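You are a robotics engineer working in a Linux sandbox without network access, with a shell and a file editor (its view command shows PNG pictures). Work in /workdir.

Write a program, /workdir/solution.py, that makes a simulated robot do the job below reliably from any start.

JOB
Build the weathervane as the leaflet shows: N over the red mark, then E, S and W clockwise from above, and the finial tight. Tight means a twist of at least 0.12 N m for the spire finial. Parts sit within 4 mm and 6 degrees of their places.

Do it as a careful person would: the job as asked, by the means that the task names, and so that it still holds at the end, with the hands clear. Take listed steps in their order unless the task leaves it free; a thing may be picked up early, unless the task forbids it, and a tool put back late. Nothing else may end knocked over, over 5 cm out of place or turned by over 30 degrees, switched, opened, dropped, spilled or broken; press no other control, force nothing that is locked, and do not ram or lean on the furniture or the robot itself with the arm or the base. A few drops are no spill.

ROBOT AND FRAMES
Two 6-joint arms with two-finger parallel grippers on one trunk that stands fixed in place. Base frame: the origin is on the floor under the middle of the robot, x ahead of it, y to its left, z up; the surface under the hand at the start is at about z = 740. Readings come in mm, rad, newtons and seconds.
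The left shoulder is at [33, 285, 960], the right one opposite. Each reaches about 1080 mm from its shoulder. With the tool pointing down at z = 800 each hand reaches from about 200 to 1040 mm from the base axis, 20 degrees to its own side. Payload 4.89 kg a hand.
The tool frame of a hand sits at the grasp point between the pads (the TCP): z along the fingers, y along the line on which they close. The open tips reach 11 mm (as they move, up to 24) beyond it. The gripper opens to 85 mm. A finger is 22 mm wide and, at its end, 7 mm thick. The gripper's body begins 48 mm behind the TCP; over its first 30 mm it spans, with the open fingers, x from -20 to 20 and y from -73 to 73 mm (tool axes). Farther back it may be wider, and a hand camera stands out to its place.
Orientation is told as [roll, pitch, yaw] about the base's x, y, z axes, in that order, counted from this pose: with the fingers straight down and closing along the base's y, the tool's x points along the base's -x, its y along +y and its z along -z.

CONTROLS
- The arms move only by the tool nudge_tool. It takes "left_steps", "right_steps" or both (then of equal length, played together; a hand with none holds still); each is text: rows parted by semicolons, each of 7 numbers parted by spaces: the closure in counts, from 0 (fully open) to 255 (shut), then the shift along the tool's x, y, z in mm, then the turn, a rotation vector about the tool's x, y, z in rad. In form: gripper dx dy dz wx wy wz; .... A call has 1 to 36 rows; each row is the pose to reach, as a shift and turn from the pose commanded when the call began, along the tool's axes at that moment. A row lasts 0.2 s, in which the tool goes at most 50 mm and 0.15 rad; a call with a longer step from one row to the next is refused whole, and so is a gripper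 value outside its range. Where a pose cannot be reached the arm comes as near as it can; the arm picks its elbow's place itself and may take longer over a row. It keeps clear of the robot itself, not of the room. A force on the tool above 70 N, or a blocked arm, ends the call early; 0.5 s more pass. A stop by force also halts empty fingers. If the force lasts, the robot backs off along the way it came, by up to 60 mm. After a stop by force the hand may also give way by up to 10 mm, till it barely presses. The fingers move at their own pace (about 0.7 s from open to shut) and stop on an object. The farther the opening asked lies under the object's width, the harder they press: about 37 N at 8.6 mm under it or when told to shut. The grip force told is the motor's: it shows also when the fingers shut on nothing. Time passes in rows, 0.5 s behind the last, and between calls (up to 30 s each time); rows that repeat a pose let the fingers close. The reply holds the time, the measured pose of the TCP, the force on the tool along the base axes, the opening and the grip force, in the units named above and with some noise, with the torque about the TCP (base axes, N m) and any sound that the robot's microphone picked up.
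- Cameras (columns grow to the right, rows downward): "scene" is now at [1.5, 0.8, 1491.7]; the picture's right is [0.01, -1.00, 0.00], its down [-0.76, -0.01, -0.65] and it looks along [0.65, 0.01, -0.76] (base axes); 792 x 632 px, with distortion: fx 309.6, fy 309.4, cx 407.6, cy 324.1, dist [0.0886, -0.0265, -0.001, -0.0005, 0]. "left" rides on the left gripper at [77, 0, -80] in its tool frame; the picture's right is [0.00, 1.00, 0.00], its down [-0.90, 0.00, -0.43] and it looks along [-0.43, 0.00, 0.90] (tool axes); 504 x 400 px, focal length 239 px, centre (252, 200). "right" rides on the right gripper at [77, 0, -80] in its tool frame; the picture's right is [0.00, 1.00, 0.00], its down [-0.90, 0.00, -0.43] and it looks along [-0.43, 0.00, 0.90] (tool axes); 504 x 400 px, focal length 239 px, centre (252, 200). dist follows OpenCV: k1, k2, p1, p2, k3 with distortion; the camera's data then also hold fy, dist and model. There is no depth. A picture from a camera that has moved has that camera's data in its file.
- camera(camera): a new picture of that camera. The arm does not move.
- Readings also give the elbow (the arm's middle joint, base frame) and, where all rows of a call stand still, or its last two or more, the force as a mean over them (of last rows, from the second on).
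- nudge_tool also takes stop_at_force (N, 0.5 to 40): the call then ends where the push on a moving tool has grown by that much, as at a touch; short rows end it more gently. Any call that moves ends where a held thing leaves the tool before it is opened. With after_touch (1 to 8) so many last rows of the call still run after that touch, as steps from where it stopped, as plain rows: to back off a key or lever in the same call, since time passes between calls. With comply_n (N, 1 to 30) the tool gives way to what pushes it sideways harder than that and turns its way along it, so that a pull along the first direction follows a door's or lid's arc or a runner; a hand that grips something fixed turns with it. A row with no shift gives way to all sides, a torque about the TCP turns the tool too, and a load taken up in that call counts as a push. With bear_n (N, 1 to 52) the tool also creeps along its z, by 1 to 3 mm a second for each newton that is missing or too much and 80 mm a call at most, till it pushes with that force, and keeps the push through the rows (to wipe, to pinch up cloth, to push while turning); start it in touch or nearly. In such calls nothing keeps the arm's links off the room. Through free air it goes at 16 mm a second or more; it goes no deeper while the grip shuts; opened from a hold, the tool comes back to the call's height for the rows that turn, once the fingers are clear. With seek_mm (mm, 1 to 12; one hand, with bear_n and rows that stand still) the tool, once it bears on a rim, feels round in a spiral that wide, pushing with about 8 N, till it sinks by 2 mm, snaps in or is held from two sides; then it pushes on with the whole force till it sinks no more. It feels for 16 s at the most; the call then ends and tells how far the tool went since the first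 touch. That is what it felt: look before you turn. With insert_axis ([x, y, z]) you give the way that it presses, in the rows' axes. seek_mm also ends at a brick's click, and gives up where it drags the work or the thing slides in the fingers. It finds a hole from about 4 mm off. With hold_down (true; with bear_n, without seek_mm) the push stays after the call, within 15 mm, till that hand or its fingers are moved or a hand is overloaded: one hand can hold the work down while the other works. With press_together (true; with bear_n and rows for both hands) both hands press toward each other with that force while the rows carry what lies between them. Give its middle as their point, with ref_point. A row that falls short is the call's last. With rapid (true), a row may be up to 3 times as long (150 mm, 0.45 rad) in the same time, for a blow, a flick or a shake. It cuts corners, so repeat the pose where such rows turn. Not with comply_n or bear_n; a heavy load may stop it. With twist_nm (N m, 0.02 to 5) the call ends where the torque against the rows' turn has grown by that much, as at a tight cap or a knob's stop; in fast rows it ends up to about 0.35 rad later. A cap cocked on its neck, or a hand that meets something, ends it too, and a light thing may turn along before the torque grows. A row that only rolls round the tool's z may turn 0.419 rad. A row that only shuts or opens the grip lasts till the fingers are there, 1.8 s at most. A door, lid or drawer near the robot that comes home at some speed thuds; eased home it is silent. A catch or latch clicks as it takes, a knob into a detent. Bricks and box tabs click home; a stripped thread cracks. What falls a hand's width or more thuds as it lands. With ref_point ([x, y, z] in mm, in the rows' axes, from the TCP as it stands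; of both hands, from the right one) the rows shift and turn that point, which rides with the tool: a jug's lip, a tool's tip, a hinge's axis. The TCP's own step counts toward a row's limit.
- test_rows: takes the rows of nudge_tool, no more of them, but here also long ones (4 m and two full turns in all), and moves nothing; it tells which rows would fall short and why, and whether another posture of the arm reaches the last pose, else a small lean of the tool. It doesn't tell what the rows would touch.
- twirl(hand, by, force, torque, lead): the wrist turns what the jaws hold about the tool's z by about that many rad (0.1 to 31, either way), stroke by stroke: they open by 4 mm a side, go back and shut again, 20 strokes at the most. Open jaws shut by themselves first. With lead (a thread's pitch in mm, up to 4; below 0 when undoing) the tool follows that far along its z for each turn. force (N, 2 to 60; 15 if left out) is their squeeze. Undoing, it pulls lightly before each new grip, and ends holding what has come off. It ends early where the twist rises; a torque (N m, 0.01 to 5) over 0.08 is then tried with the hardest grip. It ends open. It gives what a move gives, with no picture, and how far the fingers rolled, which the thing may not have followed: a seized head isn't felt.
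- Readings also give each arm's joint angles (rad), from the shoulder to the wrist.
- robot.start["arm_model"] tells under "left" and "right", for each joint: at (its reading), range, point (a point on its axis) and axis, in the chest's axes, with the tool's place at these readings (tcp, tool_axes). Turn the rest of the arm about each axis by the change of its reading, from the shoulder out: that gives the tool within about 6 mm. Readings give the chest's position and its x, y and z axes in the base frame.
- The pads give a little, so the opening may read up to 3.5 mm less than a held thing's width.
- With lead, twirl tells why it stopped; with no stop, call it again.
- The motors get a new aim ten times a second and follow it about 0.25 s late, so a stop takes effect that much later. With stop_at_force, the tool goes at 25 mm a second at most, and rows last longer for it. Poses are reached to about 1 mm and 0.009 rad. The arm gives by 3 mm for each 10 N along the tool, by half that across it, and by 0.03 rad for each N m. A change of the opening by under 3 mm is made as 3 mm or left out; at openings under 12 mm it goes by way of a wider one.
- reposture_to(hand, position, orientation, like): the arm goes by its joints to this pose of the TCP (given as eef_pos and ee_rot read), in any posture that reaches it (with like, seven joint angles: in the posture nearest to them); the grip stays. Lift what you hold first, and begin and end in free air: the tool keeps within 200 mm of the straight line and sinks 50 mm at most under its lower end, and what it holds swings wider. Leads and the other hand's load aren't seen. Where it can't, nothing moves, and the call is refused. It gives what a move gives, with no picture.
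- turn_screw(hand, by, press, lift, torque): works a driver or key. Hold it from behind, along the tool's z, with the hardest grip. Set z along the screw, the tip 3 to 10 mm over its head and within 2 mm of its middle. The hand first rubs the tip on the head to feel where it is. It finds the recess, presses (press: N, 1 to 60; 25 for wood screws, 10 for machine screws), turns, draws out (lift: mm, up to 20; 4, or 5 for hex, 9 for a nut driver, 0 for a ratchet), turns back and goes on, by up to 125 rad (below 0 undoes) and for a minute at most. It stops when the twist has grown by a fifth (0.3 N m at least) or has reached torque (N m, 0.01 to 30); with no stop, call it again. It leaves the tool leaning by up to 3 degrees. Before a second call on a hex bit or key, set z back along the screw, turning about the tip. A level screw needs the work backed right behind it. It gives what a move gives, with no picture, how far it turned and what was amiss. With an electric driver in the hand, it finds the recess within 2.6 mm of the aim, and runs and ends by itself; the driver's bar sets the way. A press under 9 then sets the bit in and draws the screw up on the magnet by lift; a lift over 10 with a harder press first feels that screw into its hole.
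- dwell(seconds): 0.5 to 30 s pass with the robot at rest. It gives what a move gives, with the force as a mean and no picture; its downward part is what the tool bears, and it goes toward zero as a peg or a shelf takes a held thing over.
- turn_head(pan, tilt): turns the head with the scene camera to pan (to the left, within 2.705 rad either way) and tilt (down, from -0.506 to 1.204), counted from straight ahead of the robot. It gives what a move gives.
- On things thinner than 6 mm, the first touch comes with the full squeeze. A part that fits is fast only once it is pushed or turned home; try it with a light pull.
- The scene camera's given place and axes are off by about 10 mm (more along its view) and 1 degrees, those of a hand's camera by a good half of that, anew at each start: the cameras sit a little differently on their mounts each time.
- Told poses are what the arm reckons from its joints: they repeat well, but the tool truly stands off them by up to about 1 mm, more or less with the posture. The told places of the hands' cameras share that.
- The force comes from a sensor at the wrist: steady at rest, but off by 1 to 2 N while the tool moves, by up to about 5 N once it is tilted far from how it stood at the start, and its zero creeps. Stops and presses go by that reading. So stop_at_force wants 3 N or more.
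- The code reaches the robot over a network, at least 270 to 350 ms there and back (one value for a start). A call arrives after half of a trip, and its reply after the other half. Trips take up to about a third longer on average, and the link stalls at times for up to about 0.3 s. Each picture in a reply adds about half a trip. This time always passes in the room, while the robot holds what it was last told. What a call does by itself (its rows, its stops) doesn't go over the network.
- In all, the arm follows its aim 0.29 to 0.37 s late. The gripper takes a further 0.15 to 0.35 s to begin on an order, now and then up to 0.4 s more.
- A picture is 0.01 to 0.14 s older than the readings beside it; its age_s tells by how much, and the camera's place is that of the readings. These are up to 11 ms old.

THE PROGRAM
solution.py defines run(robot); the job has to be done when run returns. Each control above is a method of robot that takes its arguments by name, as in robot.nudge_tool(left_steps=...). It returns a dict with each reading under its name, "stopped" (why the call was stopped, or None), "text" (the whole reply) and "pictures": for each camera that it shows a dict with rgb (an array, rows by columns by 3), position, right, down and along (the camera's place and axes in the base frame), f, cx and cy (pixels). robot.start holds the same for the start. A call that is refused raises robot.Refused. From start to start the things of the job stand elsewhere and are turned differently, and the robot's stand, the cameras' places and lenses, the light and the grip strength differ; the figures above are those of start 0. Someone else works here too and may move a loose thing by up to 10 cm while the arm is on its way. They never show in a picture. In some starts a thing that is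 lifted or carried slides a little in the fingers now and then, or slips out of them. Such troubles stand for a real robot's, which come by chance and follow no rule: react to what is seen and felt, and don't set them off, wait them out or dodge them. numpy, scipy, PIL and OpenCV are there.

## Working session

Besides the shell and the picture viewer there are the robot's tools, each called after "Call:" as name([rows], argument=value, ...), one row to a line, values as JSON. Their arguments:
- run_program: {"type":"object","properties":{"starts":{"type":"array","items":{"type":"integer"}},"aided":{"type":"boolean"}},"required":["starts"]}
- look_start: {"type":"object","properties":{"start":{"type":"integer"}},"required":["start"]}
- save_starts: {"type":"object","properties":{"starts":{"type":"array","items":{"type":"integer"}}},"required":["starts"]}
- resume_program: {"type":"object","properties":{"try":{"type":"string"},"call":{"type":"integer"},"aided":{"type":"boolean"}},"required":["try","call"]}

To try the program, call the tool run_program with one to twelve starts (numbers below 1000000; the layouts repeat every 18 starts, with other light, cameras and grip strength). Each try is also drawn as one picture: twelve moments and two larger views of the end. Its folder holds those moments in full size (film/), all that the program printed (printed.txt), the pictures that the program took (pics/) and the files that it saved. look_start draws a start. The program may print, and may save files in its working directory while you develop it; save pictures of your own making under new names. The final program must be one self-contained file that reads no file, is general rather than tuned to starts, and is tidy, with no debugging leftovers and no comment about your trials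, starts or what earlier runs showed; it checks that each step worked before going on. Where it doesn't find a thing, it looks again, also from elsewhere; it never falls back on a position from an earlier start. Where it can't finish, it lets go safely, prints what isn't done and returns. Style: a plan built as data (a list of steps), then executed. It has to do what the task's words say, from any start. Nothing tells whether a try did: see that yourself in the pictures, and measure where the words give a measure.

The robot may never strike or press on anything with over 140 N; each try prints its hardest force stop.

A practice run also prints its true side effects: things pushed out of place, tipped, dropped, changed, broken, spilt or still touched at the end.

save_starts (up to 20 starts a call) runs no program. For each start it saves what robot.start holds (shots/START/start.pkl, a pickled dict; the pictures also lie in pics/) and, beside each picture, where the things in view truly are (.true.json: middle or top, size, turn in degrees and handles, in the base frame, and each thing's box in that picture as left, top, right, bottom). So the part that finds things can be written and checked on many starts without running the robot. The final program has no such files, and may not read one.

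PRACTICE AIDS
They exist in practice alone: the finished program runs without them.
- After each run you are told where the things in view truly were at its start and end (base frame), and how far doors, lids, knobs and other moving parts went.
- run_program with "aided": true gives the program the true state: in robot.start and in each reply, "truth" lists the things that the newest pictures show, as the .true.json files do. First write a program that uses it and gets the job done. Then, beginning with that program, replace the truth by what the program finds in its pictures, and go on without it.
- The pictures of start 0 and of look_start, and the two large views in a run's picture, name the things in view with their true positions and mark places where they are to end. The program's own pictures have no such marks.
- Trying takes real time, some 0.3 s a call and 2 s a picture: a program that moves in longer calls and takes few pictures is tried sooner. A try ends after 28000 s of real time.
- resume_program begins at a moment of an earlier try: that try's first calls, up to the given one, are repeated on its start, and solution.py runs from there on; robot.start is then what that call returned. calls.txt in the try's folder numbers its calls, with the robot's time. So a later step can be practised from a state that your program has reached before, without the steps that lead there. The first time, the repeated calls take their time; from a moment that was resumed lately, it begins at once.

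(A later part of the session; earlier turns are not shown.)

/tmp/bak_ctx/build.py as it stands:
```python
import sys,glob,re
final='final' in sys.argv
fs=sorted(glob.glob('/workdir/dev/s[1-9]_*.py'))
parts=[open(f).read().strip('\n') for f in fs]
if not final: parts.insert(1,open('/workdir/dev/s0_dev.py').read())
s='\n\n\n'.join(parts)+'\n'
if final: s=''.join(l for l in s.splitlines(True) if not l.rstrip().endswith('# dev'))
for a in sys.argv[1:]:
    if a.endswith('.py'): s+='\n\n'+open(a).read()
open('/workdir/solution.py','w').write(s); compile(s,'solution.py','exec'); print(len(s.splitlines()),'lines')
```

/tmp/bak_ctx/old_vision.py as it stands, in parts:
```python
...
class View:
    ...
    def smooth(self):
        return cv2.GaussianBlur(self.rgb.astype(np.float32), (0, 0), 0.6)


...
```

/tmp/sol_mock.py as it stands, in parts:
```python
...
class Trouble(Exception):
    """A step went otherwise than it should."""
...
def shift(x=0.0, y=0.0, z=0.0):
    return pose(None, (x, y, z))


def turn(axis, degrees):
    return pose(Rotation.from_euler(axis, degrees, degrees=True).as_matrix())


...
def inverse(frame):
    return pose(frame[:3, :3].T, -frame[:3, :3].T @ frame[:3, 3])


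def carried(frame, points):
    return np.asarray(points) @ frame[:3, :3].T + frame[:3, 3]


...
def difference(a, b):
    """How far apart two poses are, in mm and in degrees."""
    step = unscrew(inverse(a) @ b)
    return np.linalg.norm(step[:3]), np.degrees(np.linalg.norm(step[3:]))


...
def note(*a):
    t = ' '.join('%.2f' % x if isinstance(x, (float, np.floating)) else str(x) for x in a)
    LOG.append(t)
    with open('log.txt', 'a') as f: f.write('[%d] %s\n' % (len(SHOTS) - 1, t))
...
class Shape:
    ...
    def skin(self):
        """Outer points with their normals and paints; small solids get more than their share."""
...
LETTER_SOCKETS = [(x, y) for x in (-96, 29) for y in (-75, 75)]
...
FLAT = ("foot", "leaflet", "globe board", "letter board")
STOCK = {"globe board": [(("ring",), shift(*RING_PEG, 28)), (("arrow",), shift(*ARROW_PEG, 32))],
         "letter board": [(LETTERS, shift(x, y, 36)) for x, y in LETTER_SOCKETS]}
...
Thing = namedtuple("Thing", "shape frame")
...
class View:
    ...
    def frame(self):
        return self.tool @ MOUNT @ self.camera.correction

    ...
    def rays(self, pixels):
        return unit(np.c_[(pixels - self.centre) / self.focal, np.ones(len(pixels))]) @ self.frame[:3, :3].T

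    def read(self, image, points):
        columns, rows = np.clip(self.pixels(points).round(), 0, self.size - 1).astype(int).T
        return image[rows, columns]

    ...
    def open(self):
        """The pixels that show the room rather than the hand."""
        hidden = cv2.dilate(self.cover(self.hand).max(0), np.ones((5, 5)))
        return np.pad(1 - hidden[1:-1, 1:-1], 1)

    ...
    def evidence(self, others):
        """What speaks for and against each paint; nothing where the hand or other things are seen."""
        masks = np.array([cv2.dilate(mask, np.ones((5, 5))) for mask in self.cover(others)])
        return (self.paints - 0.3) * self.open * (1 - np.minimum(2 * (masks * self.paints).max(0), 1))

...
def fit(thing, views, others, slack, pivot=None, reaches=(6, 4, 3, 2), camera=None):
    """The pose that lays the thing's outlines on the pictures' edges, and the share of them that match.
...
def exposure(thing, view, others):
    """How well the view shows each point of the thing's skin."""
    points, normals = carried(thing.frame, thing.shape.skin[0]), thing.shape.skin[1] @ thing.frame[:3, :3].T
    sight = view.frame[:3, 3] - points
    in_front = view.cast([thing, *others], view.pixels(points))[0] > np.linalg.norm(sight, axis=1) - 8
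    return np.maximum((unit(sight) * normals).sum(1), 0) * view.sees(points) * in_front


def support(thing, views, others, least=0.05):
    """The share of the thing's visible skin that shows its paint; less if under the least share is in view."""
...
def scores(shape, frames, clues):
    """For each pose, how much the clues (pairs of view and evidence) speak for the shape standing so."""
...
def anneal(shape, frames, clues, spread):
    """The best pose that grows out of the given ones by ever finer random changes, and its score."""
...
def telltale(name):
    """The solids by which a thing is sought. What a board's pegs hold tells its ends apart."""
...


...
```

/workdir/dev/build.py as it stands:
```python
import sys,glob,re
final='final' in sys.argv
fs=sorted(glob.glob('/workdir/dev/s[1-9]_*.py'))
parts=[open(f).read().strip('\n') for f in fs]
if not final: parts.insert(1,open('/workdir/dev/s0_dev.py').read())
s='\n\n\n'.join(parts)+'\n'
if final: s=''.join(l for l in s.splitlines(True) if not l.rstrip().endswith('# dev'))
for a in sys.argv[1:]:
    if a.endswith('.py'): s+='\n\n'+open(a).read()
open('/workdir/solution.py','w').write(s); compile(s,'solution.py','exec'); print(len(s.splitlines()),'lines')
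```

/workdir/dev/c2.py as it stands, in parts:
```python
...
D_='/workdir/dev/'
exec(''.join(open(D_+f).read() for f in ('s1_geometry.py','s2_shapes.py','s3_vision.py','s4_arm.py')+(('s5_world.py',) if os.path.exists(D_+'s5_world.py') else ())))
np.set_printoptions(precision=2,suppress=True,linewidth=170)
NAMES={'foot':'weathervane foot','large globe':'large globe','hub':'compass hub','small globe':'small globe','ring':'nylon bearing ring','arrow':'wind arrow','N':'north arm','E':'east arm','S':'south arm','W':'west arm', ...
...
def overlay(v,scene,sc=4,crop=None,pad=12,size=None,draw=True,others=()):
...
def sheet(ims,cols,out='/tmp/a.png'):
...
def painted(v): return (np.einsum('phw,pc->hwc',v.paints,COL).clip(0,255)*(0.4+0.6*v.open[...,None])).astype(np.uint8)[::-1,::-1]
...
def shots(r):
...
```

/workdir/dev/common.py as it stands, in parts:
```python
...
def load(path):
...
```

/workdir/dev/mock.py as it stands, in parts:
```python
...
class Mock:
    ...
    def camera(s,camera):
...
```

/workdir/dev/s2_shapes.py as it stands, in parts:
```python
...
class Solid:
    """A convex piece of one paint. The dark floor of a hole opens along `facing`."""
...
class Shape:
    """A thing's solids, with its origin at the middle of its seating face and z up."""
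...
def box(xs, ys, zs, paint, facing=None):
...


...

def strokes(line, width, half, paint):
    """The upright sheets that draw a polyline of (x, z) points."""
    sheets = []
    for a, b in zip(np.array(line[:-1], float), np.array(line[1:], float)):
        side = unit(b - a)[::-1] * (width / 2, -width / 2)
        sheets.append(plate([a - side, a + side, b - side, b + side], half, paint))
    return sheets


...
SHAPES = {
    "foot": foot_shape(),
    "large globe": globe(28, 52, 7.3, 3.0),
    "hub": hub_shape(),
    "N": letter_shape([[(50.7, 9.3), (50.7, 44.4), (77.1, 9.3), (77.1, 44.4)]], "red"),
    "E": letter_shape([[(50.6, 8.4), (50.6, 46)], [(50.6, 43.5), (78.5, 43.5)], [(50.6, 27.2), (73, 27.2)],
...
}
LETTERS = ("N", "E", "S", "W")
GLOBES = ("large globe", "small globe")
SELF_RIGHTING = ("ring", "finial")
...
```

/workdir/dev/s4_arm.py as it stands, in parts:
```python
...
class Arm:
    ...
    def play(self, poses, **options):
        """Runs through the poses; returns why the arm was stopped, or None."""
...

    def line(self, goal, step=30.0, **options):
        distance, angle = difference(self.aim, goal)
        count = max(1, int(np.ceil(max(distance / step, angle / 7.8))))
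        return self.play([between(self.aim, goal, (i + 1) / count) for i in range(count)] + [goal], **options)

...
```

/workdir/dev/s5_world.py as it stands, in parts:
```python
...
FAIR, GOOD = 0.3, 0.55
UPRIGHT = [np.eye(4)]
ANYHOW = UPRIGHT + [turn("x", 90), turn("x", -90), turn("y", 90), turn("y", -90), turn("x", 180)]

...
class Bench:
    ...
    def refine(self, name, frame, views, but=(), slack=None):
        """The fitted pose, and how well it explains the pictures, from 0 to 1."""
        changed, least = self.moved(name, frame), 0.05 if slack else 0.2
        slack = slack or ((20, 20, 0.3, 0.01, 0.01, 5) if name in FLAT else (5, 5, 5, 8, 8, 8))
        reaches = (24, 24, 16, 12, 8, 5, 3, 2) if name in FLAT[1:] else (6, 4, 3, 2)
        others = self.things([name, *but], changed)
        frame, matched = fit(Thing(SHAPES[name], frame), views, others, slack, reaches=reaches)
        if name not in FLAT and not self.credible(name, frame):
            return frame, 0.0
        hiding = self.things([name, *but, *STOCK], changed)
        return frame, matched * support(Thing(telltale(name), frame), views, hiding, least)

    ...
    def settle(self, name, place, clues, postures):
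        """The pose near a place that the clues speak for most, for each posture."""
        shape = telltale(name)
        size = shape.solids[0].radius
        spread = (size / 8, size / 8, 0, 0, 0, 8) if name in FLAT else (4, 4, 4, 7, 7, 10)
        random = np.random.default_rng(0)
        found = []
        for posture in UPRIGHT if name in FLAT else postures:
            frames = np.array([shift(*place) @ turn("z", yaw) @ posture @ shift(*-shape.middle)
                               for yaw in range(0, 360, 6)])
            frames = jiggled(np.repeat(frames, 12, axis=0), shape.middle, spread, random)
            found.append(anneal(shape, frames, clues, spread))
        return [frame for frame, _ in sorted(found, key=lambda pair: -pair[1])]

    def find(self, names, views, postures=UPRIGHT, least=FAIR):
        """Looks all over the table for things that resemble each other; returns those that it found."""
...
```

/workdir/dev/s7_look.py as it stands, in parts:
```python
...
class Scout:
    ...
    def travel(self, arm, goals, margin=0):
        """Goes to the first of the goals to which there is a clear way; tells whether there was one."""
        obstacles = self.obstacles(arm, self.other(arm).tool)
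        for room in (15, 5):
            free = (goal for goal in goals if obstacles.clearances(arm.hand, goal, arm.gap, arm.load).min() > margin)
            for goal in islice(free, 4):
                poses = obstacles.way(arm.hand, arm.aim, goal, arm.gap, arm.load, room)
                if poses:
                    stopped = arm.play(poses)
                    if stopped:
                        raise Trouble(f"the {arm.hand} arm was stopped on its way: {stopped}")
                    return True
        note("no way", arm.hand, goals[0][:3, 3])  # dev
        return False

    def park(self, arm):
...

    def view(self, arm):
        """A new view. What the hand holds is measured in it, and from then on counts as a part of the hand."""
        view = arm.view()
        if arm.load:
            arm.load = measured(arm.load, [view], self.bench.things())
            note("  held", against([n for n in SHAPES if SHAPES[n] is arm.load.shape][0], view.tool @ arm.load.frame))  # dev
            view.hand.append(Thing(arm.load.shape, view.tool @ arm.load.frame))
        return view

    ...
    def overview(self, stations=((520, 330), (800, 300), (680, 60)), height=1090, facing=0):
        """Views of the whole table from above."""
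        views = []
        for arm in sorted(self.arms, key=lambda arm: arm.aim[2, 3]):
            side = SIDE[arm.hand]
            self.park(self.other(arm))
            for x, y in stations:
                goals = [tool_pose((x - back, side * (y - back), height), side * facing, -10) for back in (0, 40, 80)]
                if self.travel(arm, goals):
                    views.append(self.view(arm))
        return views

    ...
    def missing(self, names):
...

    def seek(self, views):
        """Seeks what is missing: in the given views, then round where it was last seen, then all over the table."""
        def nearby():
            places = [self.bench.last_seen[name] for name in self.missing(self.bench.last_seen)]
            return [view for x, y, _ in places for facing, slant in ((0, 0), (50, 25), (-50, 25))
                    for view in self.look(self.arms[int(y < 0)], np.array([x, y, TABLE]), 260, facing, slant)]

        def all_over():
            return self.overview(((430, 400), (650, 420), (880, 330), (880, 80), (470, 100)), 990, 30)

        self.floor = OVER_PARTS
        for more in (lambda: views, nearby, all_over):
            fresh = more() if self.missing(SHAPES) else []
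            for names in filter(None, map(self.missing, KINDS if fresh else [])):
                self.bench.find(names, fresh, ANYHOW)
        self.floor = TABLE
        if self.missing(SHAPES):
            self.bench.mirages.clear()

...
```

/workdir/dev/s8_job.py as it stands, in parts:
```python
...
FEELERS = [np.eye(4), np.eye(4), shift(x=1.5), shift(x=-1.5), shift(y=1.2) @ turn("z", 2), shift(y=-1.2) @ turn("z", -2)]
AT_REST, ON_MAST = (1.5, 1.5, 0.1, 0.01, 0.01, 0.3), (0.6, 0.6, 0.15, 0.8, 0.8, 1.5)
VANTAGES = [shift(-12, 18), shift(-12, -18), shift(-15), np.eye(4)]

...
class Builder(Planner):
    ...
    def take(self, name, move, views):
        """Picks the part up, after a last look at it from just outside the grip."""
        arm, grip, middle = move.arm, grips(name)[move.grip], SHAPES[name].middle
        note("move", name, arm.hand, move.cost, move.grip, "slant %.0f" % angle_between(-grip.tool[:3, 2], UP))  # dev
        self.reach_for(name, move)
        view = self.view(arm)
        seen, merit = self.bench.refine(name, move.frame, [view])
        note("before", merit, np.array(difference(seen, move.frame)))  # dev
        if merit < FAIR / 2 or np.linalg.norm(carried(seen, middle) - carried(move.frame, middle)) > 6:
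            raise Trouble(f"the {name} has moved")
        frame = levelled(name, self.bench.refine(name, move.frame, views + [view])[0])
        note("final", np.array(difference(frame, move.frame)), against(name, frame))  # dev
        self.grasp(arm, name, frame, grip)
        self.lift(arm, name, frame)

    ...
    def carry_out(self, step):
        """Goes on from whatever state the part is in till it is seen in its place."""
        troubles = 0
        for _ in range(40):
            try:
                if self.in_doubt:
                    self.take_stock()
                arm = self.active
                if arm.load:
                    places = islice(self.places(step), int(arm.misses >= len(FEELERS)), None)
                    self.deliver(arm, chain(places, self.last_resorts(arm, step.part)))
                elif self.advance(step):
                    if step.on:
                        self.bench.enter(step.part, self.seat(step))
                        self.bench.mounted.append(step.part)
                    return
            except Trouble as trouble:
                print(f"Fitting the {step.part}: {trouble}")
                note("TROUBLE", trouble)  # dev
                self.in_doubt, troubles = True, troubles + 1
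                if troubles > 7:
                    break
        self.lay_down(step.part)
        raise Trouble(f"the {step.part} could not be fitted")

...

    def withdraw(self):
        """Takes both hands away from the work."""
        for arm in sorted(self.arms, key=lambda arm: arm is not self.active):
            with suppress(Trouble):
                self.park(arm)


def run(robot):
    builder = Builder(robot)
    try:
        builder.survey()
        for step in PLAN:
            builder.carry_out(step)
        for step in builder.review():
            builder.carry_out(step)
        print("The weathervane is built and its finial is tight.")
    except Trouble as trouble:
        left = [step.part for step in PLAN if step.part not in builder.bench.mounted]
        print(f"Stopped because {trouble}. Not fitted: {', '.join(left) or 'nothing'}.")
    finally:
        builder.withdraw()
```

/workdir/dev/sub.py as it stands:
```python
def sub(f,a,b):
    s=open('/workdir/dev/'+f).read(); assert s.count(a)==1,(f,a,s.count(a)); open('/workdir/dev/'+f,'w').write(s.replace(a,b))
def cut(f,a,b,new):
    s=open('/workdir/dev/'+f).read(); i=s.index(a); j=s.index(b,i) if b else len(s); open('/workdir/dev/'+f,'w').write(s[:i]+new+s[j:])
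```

View /tmp/a.png

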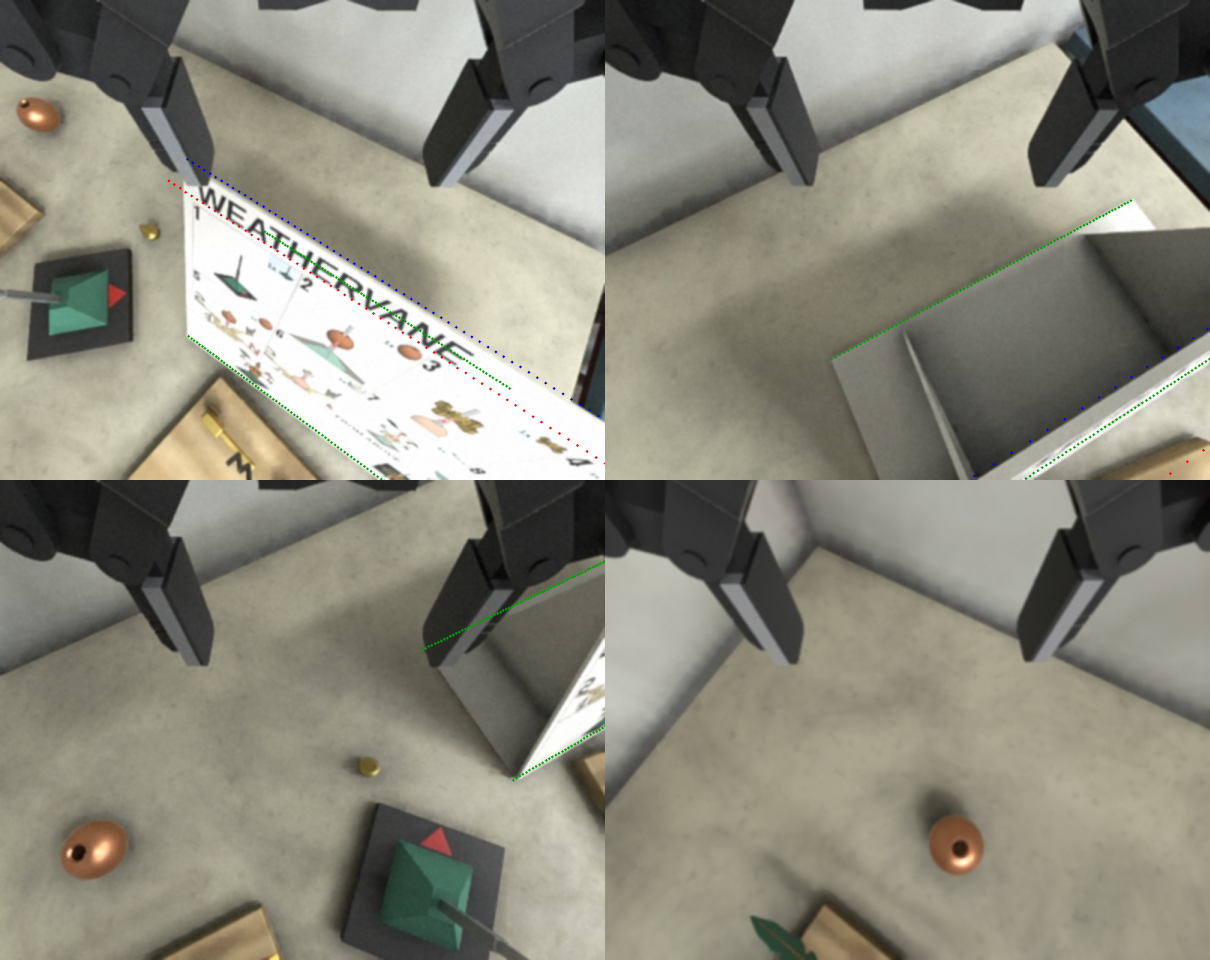

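```bash
cd /workdir/dev; python - <<'E'
exec(open('c2.py').read())
S=shots('023_start36')
F=shift(731,-407,740)@turn('z',-93)
v=S[50]
for px in ((254,127),(102,203),(504-(833-605)/1.2,400-360/1.2)):
    r=v.rays(np.array([px],float))[0]; e=v.frame[:3,3]; print(carried(inverse(F),e+r*(743-e[2])/r[2]))
# rib apex line
for px in ((504-(968-605)/1.2,400-478/1.2),(504-(1205-605)/1.2,400-228/1.2)):
    r=inverse(F)[:3,:3]@v.rays(np.array([px],float))[0]; e=carried(inverse(F),v.frame[:3,3]); x=-133 if px[0]>150 else 133; print(e+r*(x-e[0])/r[0])
E
grep -n "leaflet" s*.py | cut -c1-170
```

```text
[-122.53   89.77    3.  ]
[127.78  83.43   3.  ]
[-208.31   95.36    3.  ]
[-133.    -85.81  -36.68]
[133.    49.53 120.46]
s0_dev.py:8:NAMES={'foot':'weathervane foot','large globe':'large globe','hub':'compass hub','small globe':'small globe','ring':'nylon bearing ring','arrow':'wind arrow',
s1_geometry.py:1:"""Builds the weathervane in the leaflet's order.
s2_shapes.py:213:    "leaflet": Shape([Solid([(x, y + dy, z) for x in (-210, 210) for y, z in ((-96, 0), (38, 265))
s2_shapes.py:222:FLAT = ("foot", "leaflet", "globe board", "letter board")
s5_world.py:61:        """Whether a part may be at this pose: not on the leaflet, whose drawings look like parts, nor at a mirage."""
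s5_world.py:63:        beside = (SHAPES["leaflet"].solids[0].planes @ inverse(self.frames["leaflet"]) @ np.r_[middle, 1]).max()
s7_look.py:134:        for name in ("foot", "leaflet"):
s7_look.py:141:        self.bench.find(["leaflet"], views)
```

```bash
cd /workdir/dev; python - <<'E'
exec(open('sub.py').read())
cut('s2_shapes.py','    "leaflet": Shape([Solid(','}\nLETTERS =','''    "leaflet": Shape([prism(210, [(-96.5, 0), (-92.5, 0), (55, 265), (59, 265)], "paper"),
                      prism(128, [(-88, 0), (90, 0), (22, 200)], "steel"),
                      box((-210, 210), (-90, 96.5), (0, 3), "steel")], 8.0),
''')
sub('s2_shapes.py','def strokes(line','''def prism(half, outline, paint):
    """A solid along x, from the (y, z) corners of its cross-section."""
    return Solid([(x, y, z) for x in (-half, half) for y, z in outline], paint)


def strokes(line''')
cut('s7_look.py','                if poses:\n','        note("no way"','''                if poses:
                    arm.follow(poses)
                    return True
''')
sub('s4_arm.py','''    def line(self, goal''','''    def follow(self, poses):
        """Runs through the poses in free air, and goes back a little the same way if it is stopped."""
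        passed = [self.aim, *poses]
        stopped = self.play(poses)
        if stopped:
            reached = np.argmin([np.dot(difference(tool, self.tool), (1, 2)) for tool in passed])
            for tool in passed[:max(reached, 1)][:-4:-1]:
                self.line(tool, 15)
            raise Trouble(f"the {self.hand} arm was stopped on its way: {stopped}")

    def line(self, goal''')
sub('s7_look.py','''                if self.travel(arm, goals):
                    views.append''','''                if self.travel(arm, goals, 20):
                    views.append''')
sub('s7_look.py','''                note("TROUBLE", trouble)  # dev
''','''                note("TROUBLE", trouble)  # dev
                self.withdraw()
''')
cut('s8_job.py','\n    def withdraw(self):','\n\ndef run(robot)','')
sub('s7_look.py','''    def view(self, arm):''','''    def withdraw(self):
        """Takes both hands away from the work, the lower one first."""
        for arm in sorted(self.arms, key=lambda arm: arm.aim[2, 3]):
            with suppress(Trouble):
                self.park(arm)

    def view(self, arm):''')
E
tail -n 28 s8_job.py; python - <<'E'
import json,glob
for n in ('weathervane leaflet','globe board','letter board'):
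  s=set()
  for f in glob.glob('/workdir/shots/*/pics/*.true.json'):
    j=json.load(open(f)); s|={tuple(t['size']) for t in (j if isinstance(j,list) else j['things']) if t['name']==n}
  print(n,s)
E
python - <<'E'
exec(open('c2.py').read())
S=shots('023_start36'); fr=S[53].frames; F0=S[24].frames
print([(i,S[i].p['hand']) for i in range(6)])
ims=[]
for i in range(6):
    v=S[i]
    if v.p['hand']=='right' or i==2: ims.append(overlay(v,[(SHAPES['letter board'],F0['letter board'])],size=600,draw=False))
sheet(ims,2)
E
```

```text
            if arm.load:
                with suppress(Trouble):
                    self.deliver(arm, chain(self.table_places(name), self.last_resorts(arm, name)))

    def review(self):
        """Looks at the finished build from two sides; returns the steps of letters that are no longer in place."""
        views = self.confirm_foot(self.active)
        doubtful = [step for step in PLAN if step.part in LETTERS
                    and not (self.bench.update(step.part, views) and self.seated(step))]
        for step in doubtful:
            self.bench.mounted.remove(step.part)
        return doubtful


def run(robot):
    builder = Builder(robot)
    try:
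        builder.survey()
        for step in PLAN:
            builder.carry_out(step)
        for step in builder.review():
            builder.carry_out(step)
        print("The weathervane is built and its finial is tight.")
    except Trouble as trouble:
        left = [step.part for step in PLAN if step.part not in builder.bench.mounted]
        print(f"Stopped because {trouble}. Not fitted: {', '.join(left) or 'nothing'}.")
    finally:
        builder.withdraw()
weathervane leaflet {(420.0, 193.0, 265.0)}
globe board {(205.0, 250.0, 52.0)}
letter board {(240.0, 220.0, 36.0)}
[(0, 'right'), (1, 'right'), (2, 'right'), (3, 'left'), (4, 'left'), (5, 'left')]
```

View /tmp/a.png

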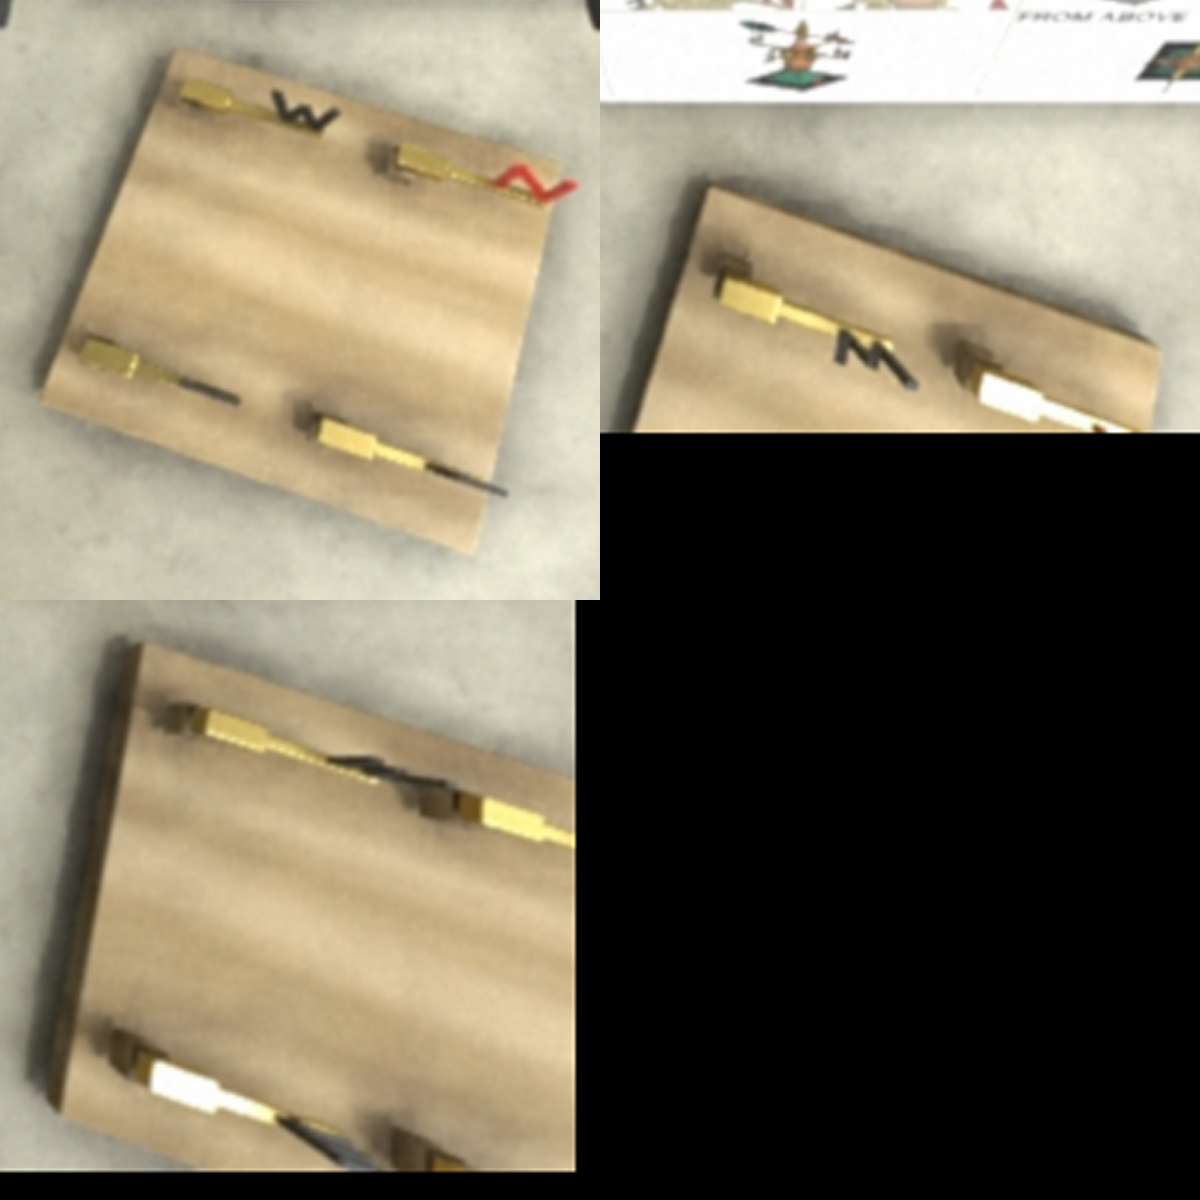

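```bash
cd /workdir/dev; python - <<'E'
exec(open('c2.py').read())
S=shots('023_start36'); F0=S[24].frames
COL=np.array([(60,100,150),(0,80,255),(0,255,255),(0,255,0),(255,0,255),(255,0,0),(255,255,255),(255,200,100),(0,110,0),(0,0,0)])
ims=[]
for i in (0,2,69,83):
    v=S[i]; ims+=[v.smooth[::-1,::-1,::-1].astype(np.uint8),painted(v)]
    print(v.camera.tone)
sheet(ims,2)
v=S[0]
lb=F0['letter board']@turn('z',180)
for x,y in LETTER_SOCKETS:
    c=v.read(v.smooth,carried(lb,[(x+8,y,48)]))[0]; r,l,b=np.log(c+6)-v.camera.tone; print(c,'warm',r-l,'yellow',l-b,'light',l)
c=v.read(v.smooth,carried(lb,[(0,0,18)]))[0]; r,l,b=np.log(c+6)-v.camera.tone; print(c,'warm',r-l,'yellow',l-b,'light',l)
E
```

```text
[5.16 5.14 5.01]
[5.16 5.14 5.01]
[5.16 5.14 5.01]
[5.16 5.14 5.01]
[153.09 131.47  72.75] warm 0.12926054 yellow 0.43126678 light -0.21564102
[172.12 149.75  81.37] warm 0.11735344 yellow 0.45227194 light -0.090789795
[242.13 213.28 124.95] warm 0.10677767 yellow 0.3897047 light 0.25131464
[177.64 152.2   83.69] warm 0.13227272 yellow 0.44167948 light -0.075193405
[232.65 209.23 162.7 ] warm 0.086491585 yellow 0.11768103 light 0.23263788
```

View /tmp/a.png

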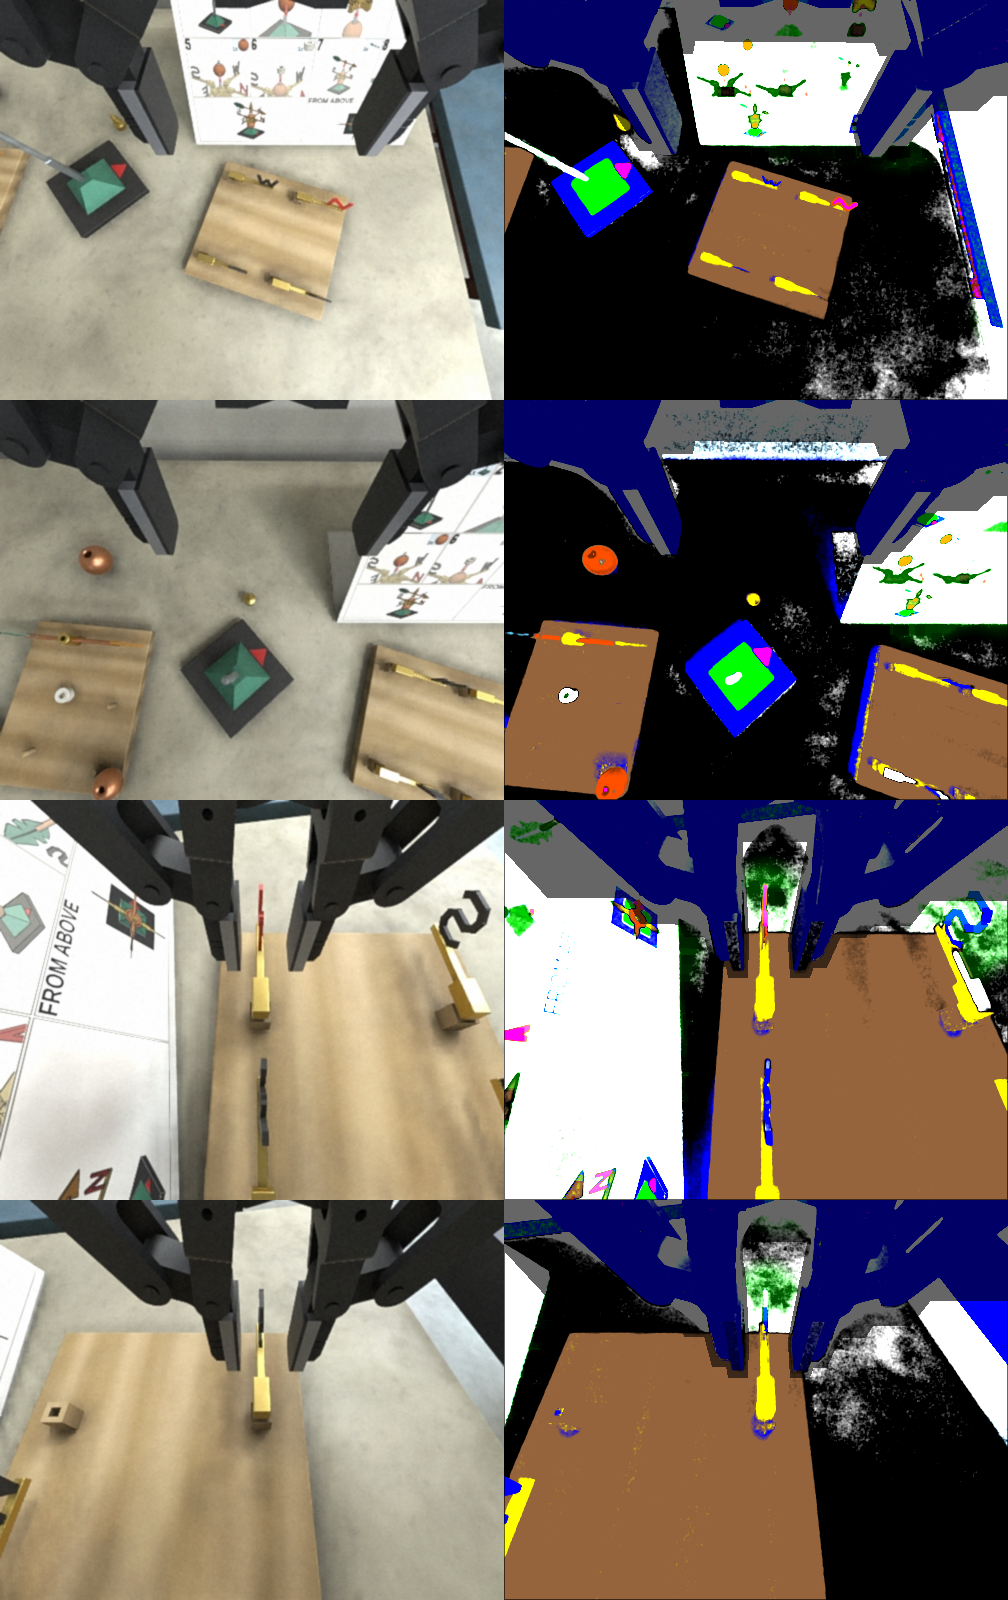

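```bash
cd /workdir/dev; python build.py; cat > /tmp/q.py <<'E'
exec(open('/workdir/dev/c2.py').read()); note=lambda *a:None
S=shots('023_start36'); F0=dict(S[24].frames)
V=S[:6]+S[6:18:3]
clues=[(v,v.evidence([Thing(SHAPES[n],F0[n]) for n in ('foot','leaflet')])) for v in V]
lb=F0['letter board']
print(scores(telltale('letter board'),np.array([lb,lb@turn('z',180)]),clues), np.bincount(telltale('letter board').skin[2]))
ims=[]
for i,n in ((69,'N'),(76,'E'),(83,'S'),(90,'W')):
    v=S[i]; fr=v.frames; oth=[Thing(SHAPES[k],f) for k,f in fr.items() if k!=n]
    f,m=fit(Thing(SHAPES[n],fr[n]),[v],oth,(5,5,5,8,8,8))
    print(n,m,support(Thing(SHAPES[n],f),[v],[Thing(SHAPES[k],f) for k,f in fr.items() if k not in (n,*STOCK)],0.2),exposure(Thing(SHAPES[n],f),v,oth).sum()/len(SHAPES[n].skin[0]))
    ims.append(overlay(v,[(SHAPES[n],f)],size=400,others=oth))
for n in 'NESW':
    fr=S[53].frames; f0=truth=None
    t=S[17].p['truth'][NAMES[n]]; P=SHAPES[n].points; f0=shift(*t['centre'])@turn('z',t['yaw'])@shift(*-(P.min(0)+P.max(0))/2)
    for lbx in (lb,lb@turn('z',180)):
        oth=[Thing(SHAPES['letter board'],lbx),Thing(SHAPES['leaflet'],F0['leaflet'])]
        f,m=fit(Thing(SHAPES[n],f0),V,oth,(5,5,5,8,8,8)); print(n,m,support(Thing(SHAPES[n],f),V,oth[1:],0.2),sum(exposure(Thing(SHAPES[n],f),v,oth).sum() for v in V)/len(SHAPES[n].skin[0]))
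    ims.append(overlay(V[0],[(SHAPES[n],f)],size=400,others=oth))
sheet(ims,4)
E
python /tmp/q.py
```

```text
1993 lines
[279.77 329.94] [344   0 160]
N 0.7868512451519362 0.47541153178779977 0.12339262098824817
E 0.8837142370749211 0.45839584860118227 0.10479132117714707
S 0.7119741902269167 0.3512862385502115 0.10729495607930987
W 0.7347591967419397 0.46093903299630395 0.11514782767314603
N 0.7208583248130074 0.5639033554783086 0.6338988678875127
N 0.7768162202710907 0.5623671779083528 0.6092324890848194
E 0.5139695155339723 0.44762920609686385 0.5610445392947218
E 0.601288848867019 0.44865907183007214 0.527853595906849
S 0.5226494100845108 0.36993519756240206 0.23754198899843174
S 0.6211642633107576 0.3724916388173239 0.22640971922336536
W 0.7807239920107855 0.6900734291493941 1.0410174859700683
W 0.8505517813345854 0.6845716188122808 0.9680080245448186
```

View /tmp/a.png

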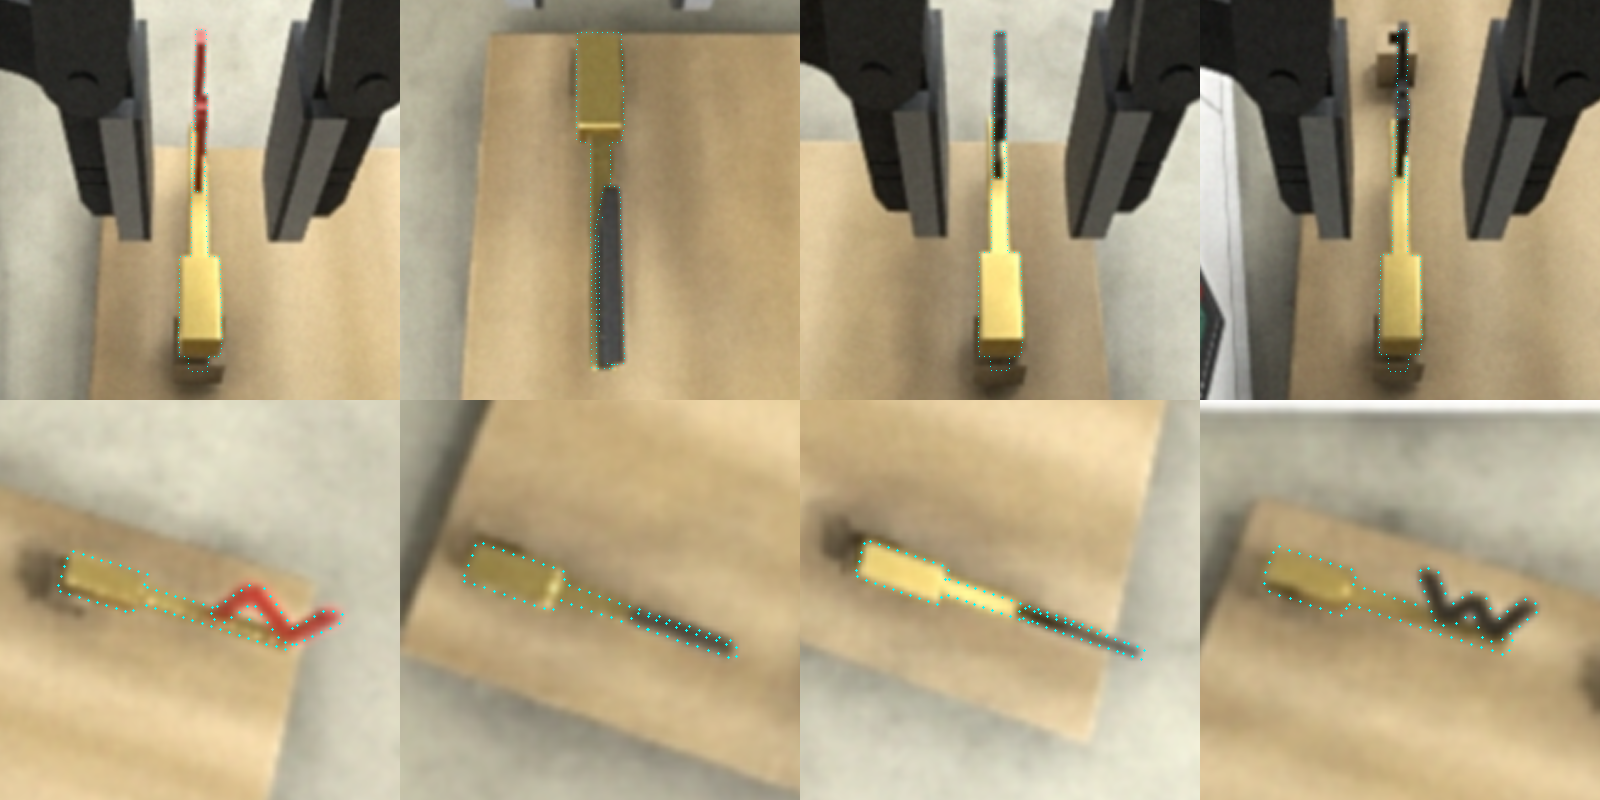

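```bash
cd /workdir/dev; python - <<'E'
exec(open('sub.py').read())
sub('s5_world.py','''            found.append(anneal(shape, frames, clues, spread))
        return [frame for frame, _ in sorted(found, key=lambda pair: -pair[1])]
''','''            found.append(anneal(shape, frames, clues, spread))
        best = [frame for frame, _ in sorted(found, key=lambda pair: -pair[1])]
        return best + [best[0] @ turn("z", 180)] if name in STOCK else best
''')
sub('s5_world.py','''"""The pose near a place that the clues speak for most, for each posture."""''','''"""The pose near a place that the clues speak for most, for each posture; a board's both ways round."""''')
sub('s5_world.py','''        slack = slack or ((20, 20, 0.3, 0.01, 0.01, 5) if name in FLAT else (5, 5, 5, 8, 8, 8))''','''        slack = slack or (ON_TABLE if name in FLAT else LOOSE)''')
sub('s5_world.py','UPRIGHT = [np.eye(4)]\n','''LOOSE, ON_TABLE = (5, 5, 5, 8, 8, 8), (20, 20, 0.3, 0.01, 0.01, 5)
AT_REST, ON_MAST = (1.5, 1.5, 0.1, 0.01, 0.01, 0.3), (0.6, 0.6, 0.15, 0.8, 0.8, 1.5)
UPRIGHT = [np.eye(4)]
''')
sub('s8_job.py','AT_REST, ON_MAST = (1.5, 1.5, 0.1, 0.01, 0.01, 0.3), (0.6, 0.6, 0.15, 0.8, 0.8, 1.5)\n','')
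sub('s8_job.py','self.bench.refine(name, move.frame, [view])','self.bench.refine(name, move.frame, [view], slack=LOOSE)')
sub('s5_world.py','''        """The fitted pose, and how well it explains the pictures, from 0 to 1."""''','''        """The fitted pose, and how well it explains the pictures, from 0 to 1.

        With a given slack the thing is expected there, so that less of it has to be in view.
        """''')
sub('s7_look.py','''            places = [self.bench.last_seen[name] for name in self.missing(self.bench.last_seen)]
''','''            boards = [board for board, stock in STOCK.items() if any(self.missing(names) for names, _ in stock)]
            places = [place for name, place in self.bench.last_seen.items() if name in boards or self.missing([name])]
''')
sub('s7_look.py','then round where it was last seen, then all over','then at its board and last place, then all over')
E
python build.py; cd ..; for r in 023_start38 023_start49; do echo $r; grep -vE "held|letter \[|final|before|gap|twirl|load 1 0.[5-9]|update . 0.[6-9]|put direct|hub hub" runs/$r/log.txt | cut -c1-200; done
```

```text
1999 lines
023_start38
[5] find ['foot'] [0.6] ['foot d[ 6.2 -3.5 -0.5] tilt 0/0 yaw 0.5']
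[5] find ['leaflet'] [0.6] ['leaflet d[ 7.2 -2.3 -0.5] tilt 0/0 yaw 0.1']
[5] table [ 276. -664. 1142.  640.]
[11] calibrate right 6 0.96 [ 0.6  0.9 -1.1  0.9  0.5  0.3] foot d[ 0.3  0.1 -0.2] tilt 0/0 yaw 0.1
[17] calibrate left 6 0.88 [ 4.1  0.6 -6.8  0.8 -0.1 -0.3] foot d[ 1.3 -0.   0.1] tilt 0/0 yaw 0.1
[17] find ['leaflet'] [0.5] ['leaflet d[ 1.2  1.1 -0.4] tilt 0/0 yaw -0.3']
[17] find ['globe board'] [0.8] ['globe board d[ 0.8  0.5 -6.9] tilt 0/0 yaw 0.1']
[17] find ['letter board'] [0.8] ['letter board d[-0.3  0.4 -0.1] tilt 0/0 yaw -0.4']
[17] find ['arrow'] [0.5] ['arrow d[-0.1  0.2 -0.4] tilt 2/2 yaw 0.1']
[17] find ['N', 'E', 'S', 'W'] [0.5 0.6 0.6 0.6] ['W d[0.4 0.1 0.4] tilt 2/2 yaw 0.1', 'S d[0.1 0.8 1.3] tilt 5/2 yaw -0.6', 'E d[ 0.4 -0.   0.8] tilt 3/2 yaw -0.2', 'N d[-0.4  0.6  0.8] tilt 2/2 yaw 
[17] find ['hub'] [0.7] ['hub d[1.4 0.7 0.5] tilt 15/14 yaw 0.0']
[17] find ['large globe'] [0.8] ['large globe d[0.1 0.6 0.3] tilt 1/0 yaw 0.0']
[17] find ['small globe'] [0.7] ['small globe d[0.6 0.8 0.3] tilt 5/0 yaw 0.0']
[17] find ['finial'] [0.8] ['finial d[0.1 0.7 1.2] tilt 0/0 yaw 0.0']
[17] find ['ring'] [0.7] ['ring d[0.4 0.9 0.6] tilt 4/0 yaw 0.0']
[19] update 2 0.00 [0.6 0.2] large globe d[-44.6 -81.9   0.5] tilt 1/0 yaw 0.0
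[21] update 2 0.00 [0.3 0.2] large globe d[-44.9 -81.5   0.2] tilt 1/0 yaw 0.0
[21] TROUBLE the large globe is not where it was
[27] check 0.85 foot d[0.9 0.1 0.1] tilt 0/0 yaw 0.1
[27] check 0.76 leaflet d[ 1.6  1.  -0.3] tilt 0/0 yaw -0.4
[27] check 0.90 globe board d[ 1.1  0.4 -7. ] tilt 0/0 yaw 0.1
[27] check 0.85 letter board d[-0.1  0.3 -0.1] tilt 0/0 yaw -0.4
[27] check 0.53 arrow d[-0.  -0.4  0.6] tilt 2/2 yaw 0.2
[27] check 0.67 W d[ 0.4 -0.2  0.4] tilt 2/2 yaw 0.1
[27] check 0.57 S d[0.2 0.5 0.6] tilt 2/2 yaw -0.4
[27] check 0.60 E d[ 0.6 -0.4  1.4] tilt 3/2 yaw -0.1
[27] check 0.60 N d[-0.4  0.4  1.6] tilt 2/2 yaw 0.1
[27] check 0.68 hub d[1.4 0.3 0.9] tilt 15/14 yaw 0.5
[27] check 0.76 small globe d[0.9 0.6 0.6] tilt 2/0 yaw 0.0
[27] check 0.73 finial d[0.4 0.7 1. ] tilt 0/0 yaw 0.0
[27] check 0.73 ring d[0.4 0.8 0.6] tilt 3/0 yaw 0.0
[27] find ['large globe'] [0.8] ['large globe d[0.6 0.1 0.3] tilt 4/0 yaw 0.0']
[29] bore 1.09 0.93
[29] move large globe left 11.62 4 slant 44
[32] lower False [-0.7 -1.3  8. ] [ 0.2 -0.6  1.4]
[36] move hub left 13.94 6 slant 35
[39] update 1 0.57 [0.5 0.1] foot d[ 1.2  0.5 -0.3] tilt 0/0 yaw 0.2
[39] lower False [-5.1  0.7  8.5] [-0.2 -0.3  1.9]
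[43] move N right 36.01 5 slant 12
[46] lower False [0.6 0.5 4.1] [-0.1 -0.2  0.4]
[50] move E right 40.07 0 slant 0
[53] lower False [ 0.4 -3.9  4.5] [ 0.  -0.3  1. ]
[57] move S right 49.68 2 slant 8
[60] lower False [-3.4 -0.5  7.7] [-0.3 -0.6  1.2]
[64] move W right 29.04 1 slant 12
[67] lower False [ 0.  -0.2  5.4] [0.3 0.3 0.5]
[71] bore 0.83 0.91
[71] move small globe left 30.04 2 slant 30
[74] lower False [0.  0.2 7.1] [-0.  -0.2  1.1]
[78] move ring left 15.82 0 slant 0
[81] lower False [-0.1  0.2  7.2] [-0.2  0.2  0.9]
[85] move arrow left 21.57 15 slant 0
[88] lower False [-0.6 -0.3  3. ] [ 0.4  0.1 -0.9]
[90] update 2 0.52 [1.  1.2] arrow d[-0.  -0.1 -0.2] tilt 1/2 yaw 0.4
[90]   other 0.52 [0. 0.] arrow d[-0.  -0.1 -0.2] tilt 1/2 yaw 0.4
[90]   other 0.49 [ 44.6 179.9] arrow d[ 0.  -0.   2.5] tilt 179/2 yaw 0.4
[90]   other 0.28 [27.6 77.1] arrow d[-0.4  1.3  0.6] tilt 76/2 yaw 0.5
[92] move finial left 34.80 0 slant 0
[95] left stop row 8: the force  [ 0.  -0.5 -9.7] [-0.7  0.2  1.3]
[95] lower True [-0.2  0.7  1.7] [-0.2 -0.5  7.2]
023_start49
[5] find ['foot'] [0.5] ['foot d[ 2.   3.6 -0.2] tilt 0/0 yaw 0.5']
[5] find ['leaflet'] [0.7] ['leaflet d[ 3.8  7.6 -0.6] tilt 0/0 yaw 0.4']
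[5] table [ 250. -684. 1078.  592.]
[11] calibrate right 6 0.94 [ 0.4 -2.8 -6.6 -0.  -0.7  0.2] foot d[-0.1  0.6  0.1] tilt 0/0 yaw 0.1
[17] calibrate left 6 0.94 [ 3.9 -1.4  1.4  0.1  0.3 -0.1] foot d[ 0.3  0.4 -0. ] tilt 0/0 yaw 0.1
[17] find ['leaflet'] [0.7] ['leaflet d[ 0.6  0.8 -0.4] tilt 0/0 yaw 0.1']
[17] find ['globe board'] [0.8] ['globe board d[-0.5  0.6 -6.9] tilt 0/0 yaw 0.0']
[17] find ['letter board'] [0.8] ['letter board d[-0.1  0.8 -0.1] tilt 0/0 yaw 0.2']
[17] find ['arrow'] [0.6] ['arrow d[-1.   0.2 -0.9] tilt 2/2 yaw 0.1']
[17] find ['N', 'E', 'S', 'W'] [0.7 0.7 0.6 0.7] ['E d[0.1 0.7 0.5] tilt 2/2 yaw 0.5', 'W d[-0.1  0.5 -0.1] tilt 2/2 yaw 0.0', 'N d[-0.1  0.3 -0.3] tilt 2/2 yaw 0.1', 'S d[-0.2 -0.2 -0.3] tilt 3/2 yaw
[17] find ['hub'] [0.8] ['hub d[-0.8  0.7 -0.1] tilt 22/22 yaw -0.3']
[17] find ['large globe'] [0.8] ['large globe d[-0.6  1.2 -0.1] tilt 3/0 yaw 0.0']
[17] find ['small globe'] [0.8] ['small globe d[-0.7  1.   0.4] tilt 1/0 yaw 0.0']
[17] find ['finial'] [0.9] ['finial d[-0.3  0.2  0.5] tilt 0/0 yaw 0.0']
[17] find ['ring'] [0.8] ['ring d[-0.9  0.6  0.7] tilt 4/0 yaw 0.0']
[19] bore 1.38 0.97
[19] move large globe right 11.68 4 slant 44
[22] lower False [ 0.7 -0.8  9. ] [0.1 0.  0.3]
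[24] update 2 0.57 [0.7 1.9] large globe d[-0.5  0.6  0.2] tilt 2/0 yaw 0.0
[26] move hub left 27.36 8 slant 35
[29] update 1 0.51 [1. 0.] foot d[ 0.5  0.7 -0.2] tilt 0/0 yaw 0.0
[29] lower False [-1.   0.6  8.2] [ 0.  -0.3  0.4]
[33] move N right 27.10 1 slant 12
[35] load 1 0.49 [-0.2  0.3 -0.5  0.   0.6 -0.1]
[36] lower False [-1.8 -0.5 10.5] [-0.3  0.3  1.1]
[40] move E right 31.38 1 slant 12
[43] lower False [-0.8  0.3  7.3] [0.9 0.4 0.7]
[47] move S right 33.16 1 slant 12
[50] lower False [-1.1 -1.3  8.4] [ 0.4 -0.  -0.1]
[54] move W right 27.22 1 slant 12
[57] lower False [-1.9 -1.1  6. ] [ 0.1 -0.   0.4]
[61] bore 1.49 0.96
[61] move small globe right 30.52 2 slant 30
[64] lower False [0.1 0.2 7.2] [ 0.2 -0.   0.1]
[68] move ring left 17.95 0 slant 0
[71] load 1 0.27 [-0.1  0.  -0.3  0.   0.2 -0. ]
[71] lower False [-0.5  0.9  7.3] [ 0.5 -0.3  0.6]
[75] move arrow left 24.98 0 slant 0
[80] load 2 0.57 [ 1.7  0.2 -1.9  0.  -3.4 -0.1]
[80]   shown arrow d[-0.7  0.9  0.1] tilt 4/5 yaw 0.0
[81] left stop row 12: the force  [  1.9  -0.1 -22.8] [-3.7 -1.6 -2.1]
[81] lower True [-3.6 -1.5 -0.8] [-1.6 -0.3 31.8]
[81] left stop row 19: the force  [ 1.5 -0.  -3.7] [-1.   0.3  0.5]
[81] lower True [-0.9  0.4  1.8] [-1.4 -0.1 -0.3]
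[83] update 2 0.57 [1.9 2. ] arrow d[ 1.1 -0.2 -1.7] tilt 2/2 yaw 0.0
[85] move finial right 34.38 0 slant 0
[88] right stop row 8: the force  [-0.2 -0.3 -9.1] [-0.2 -0.4  1.2]
[88] lower True [0.3 0.4 0.8] [ 0.3 -0.2  6.6]
```

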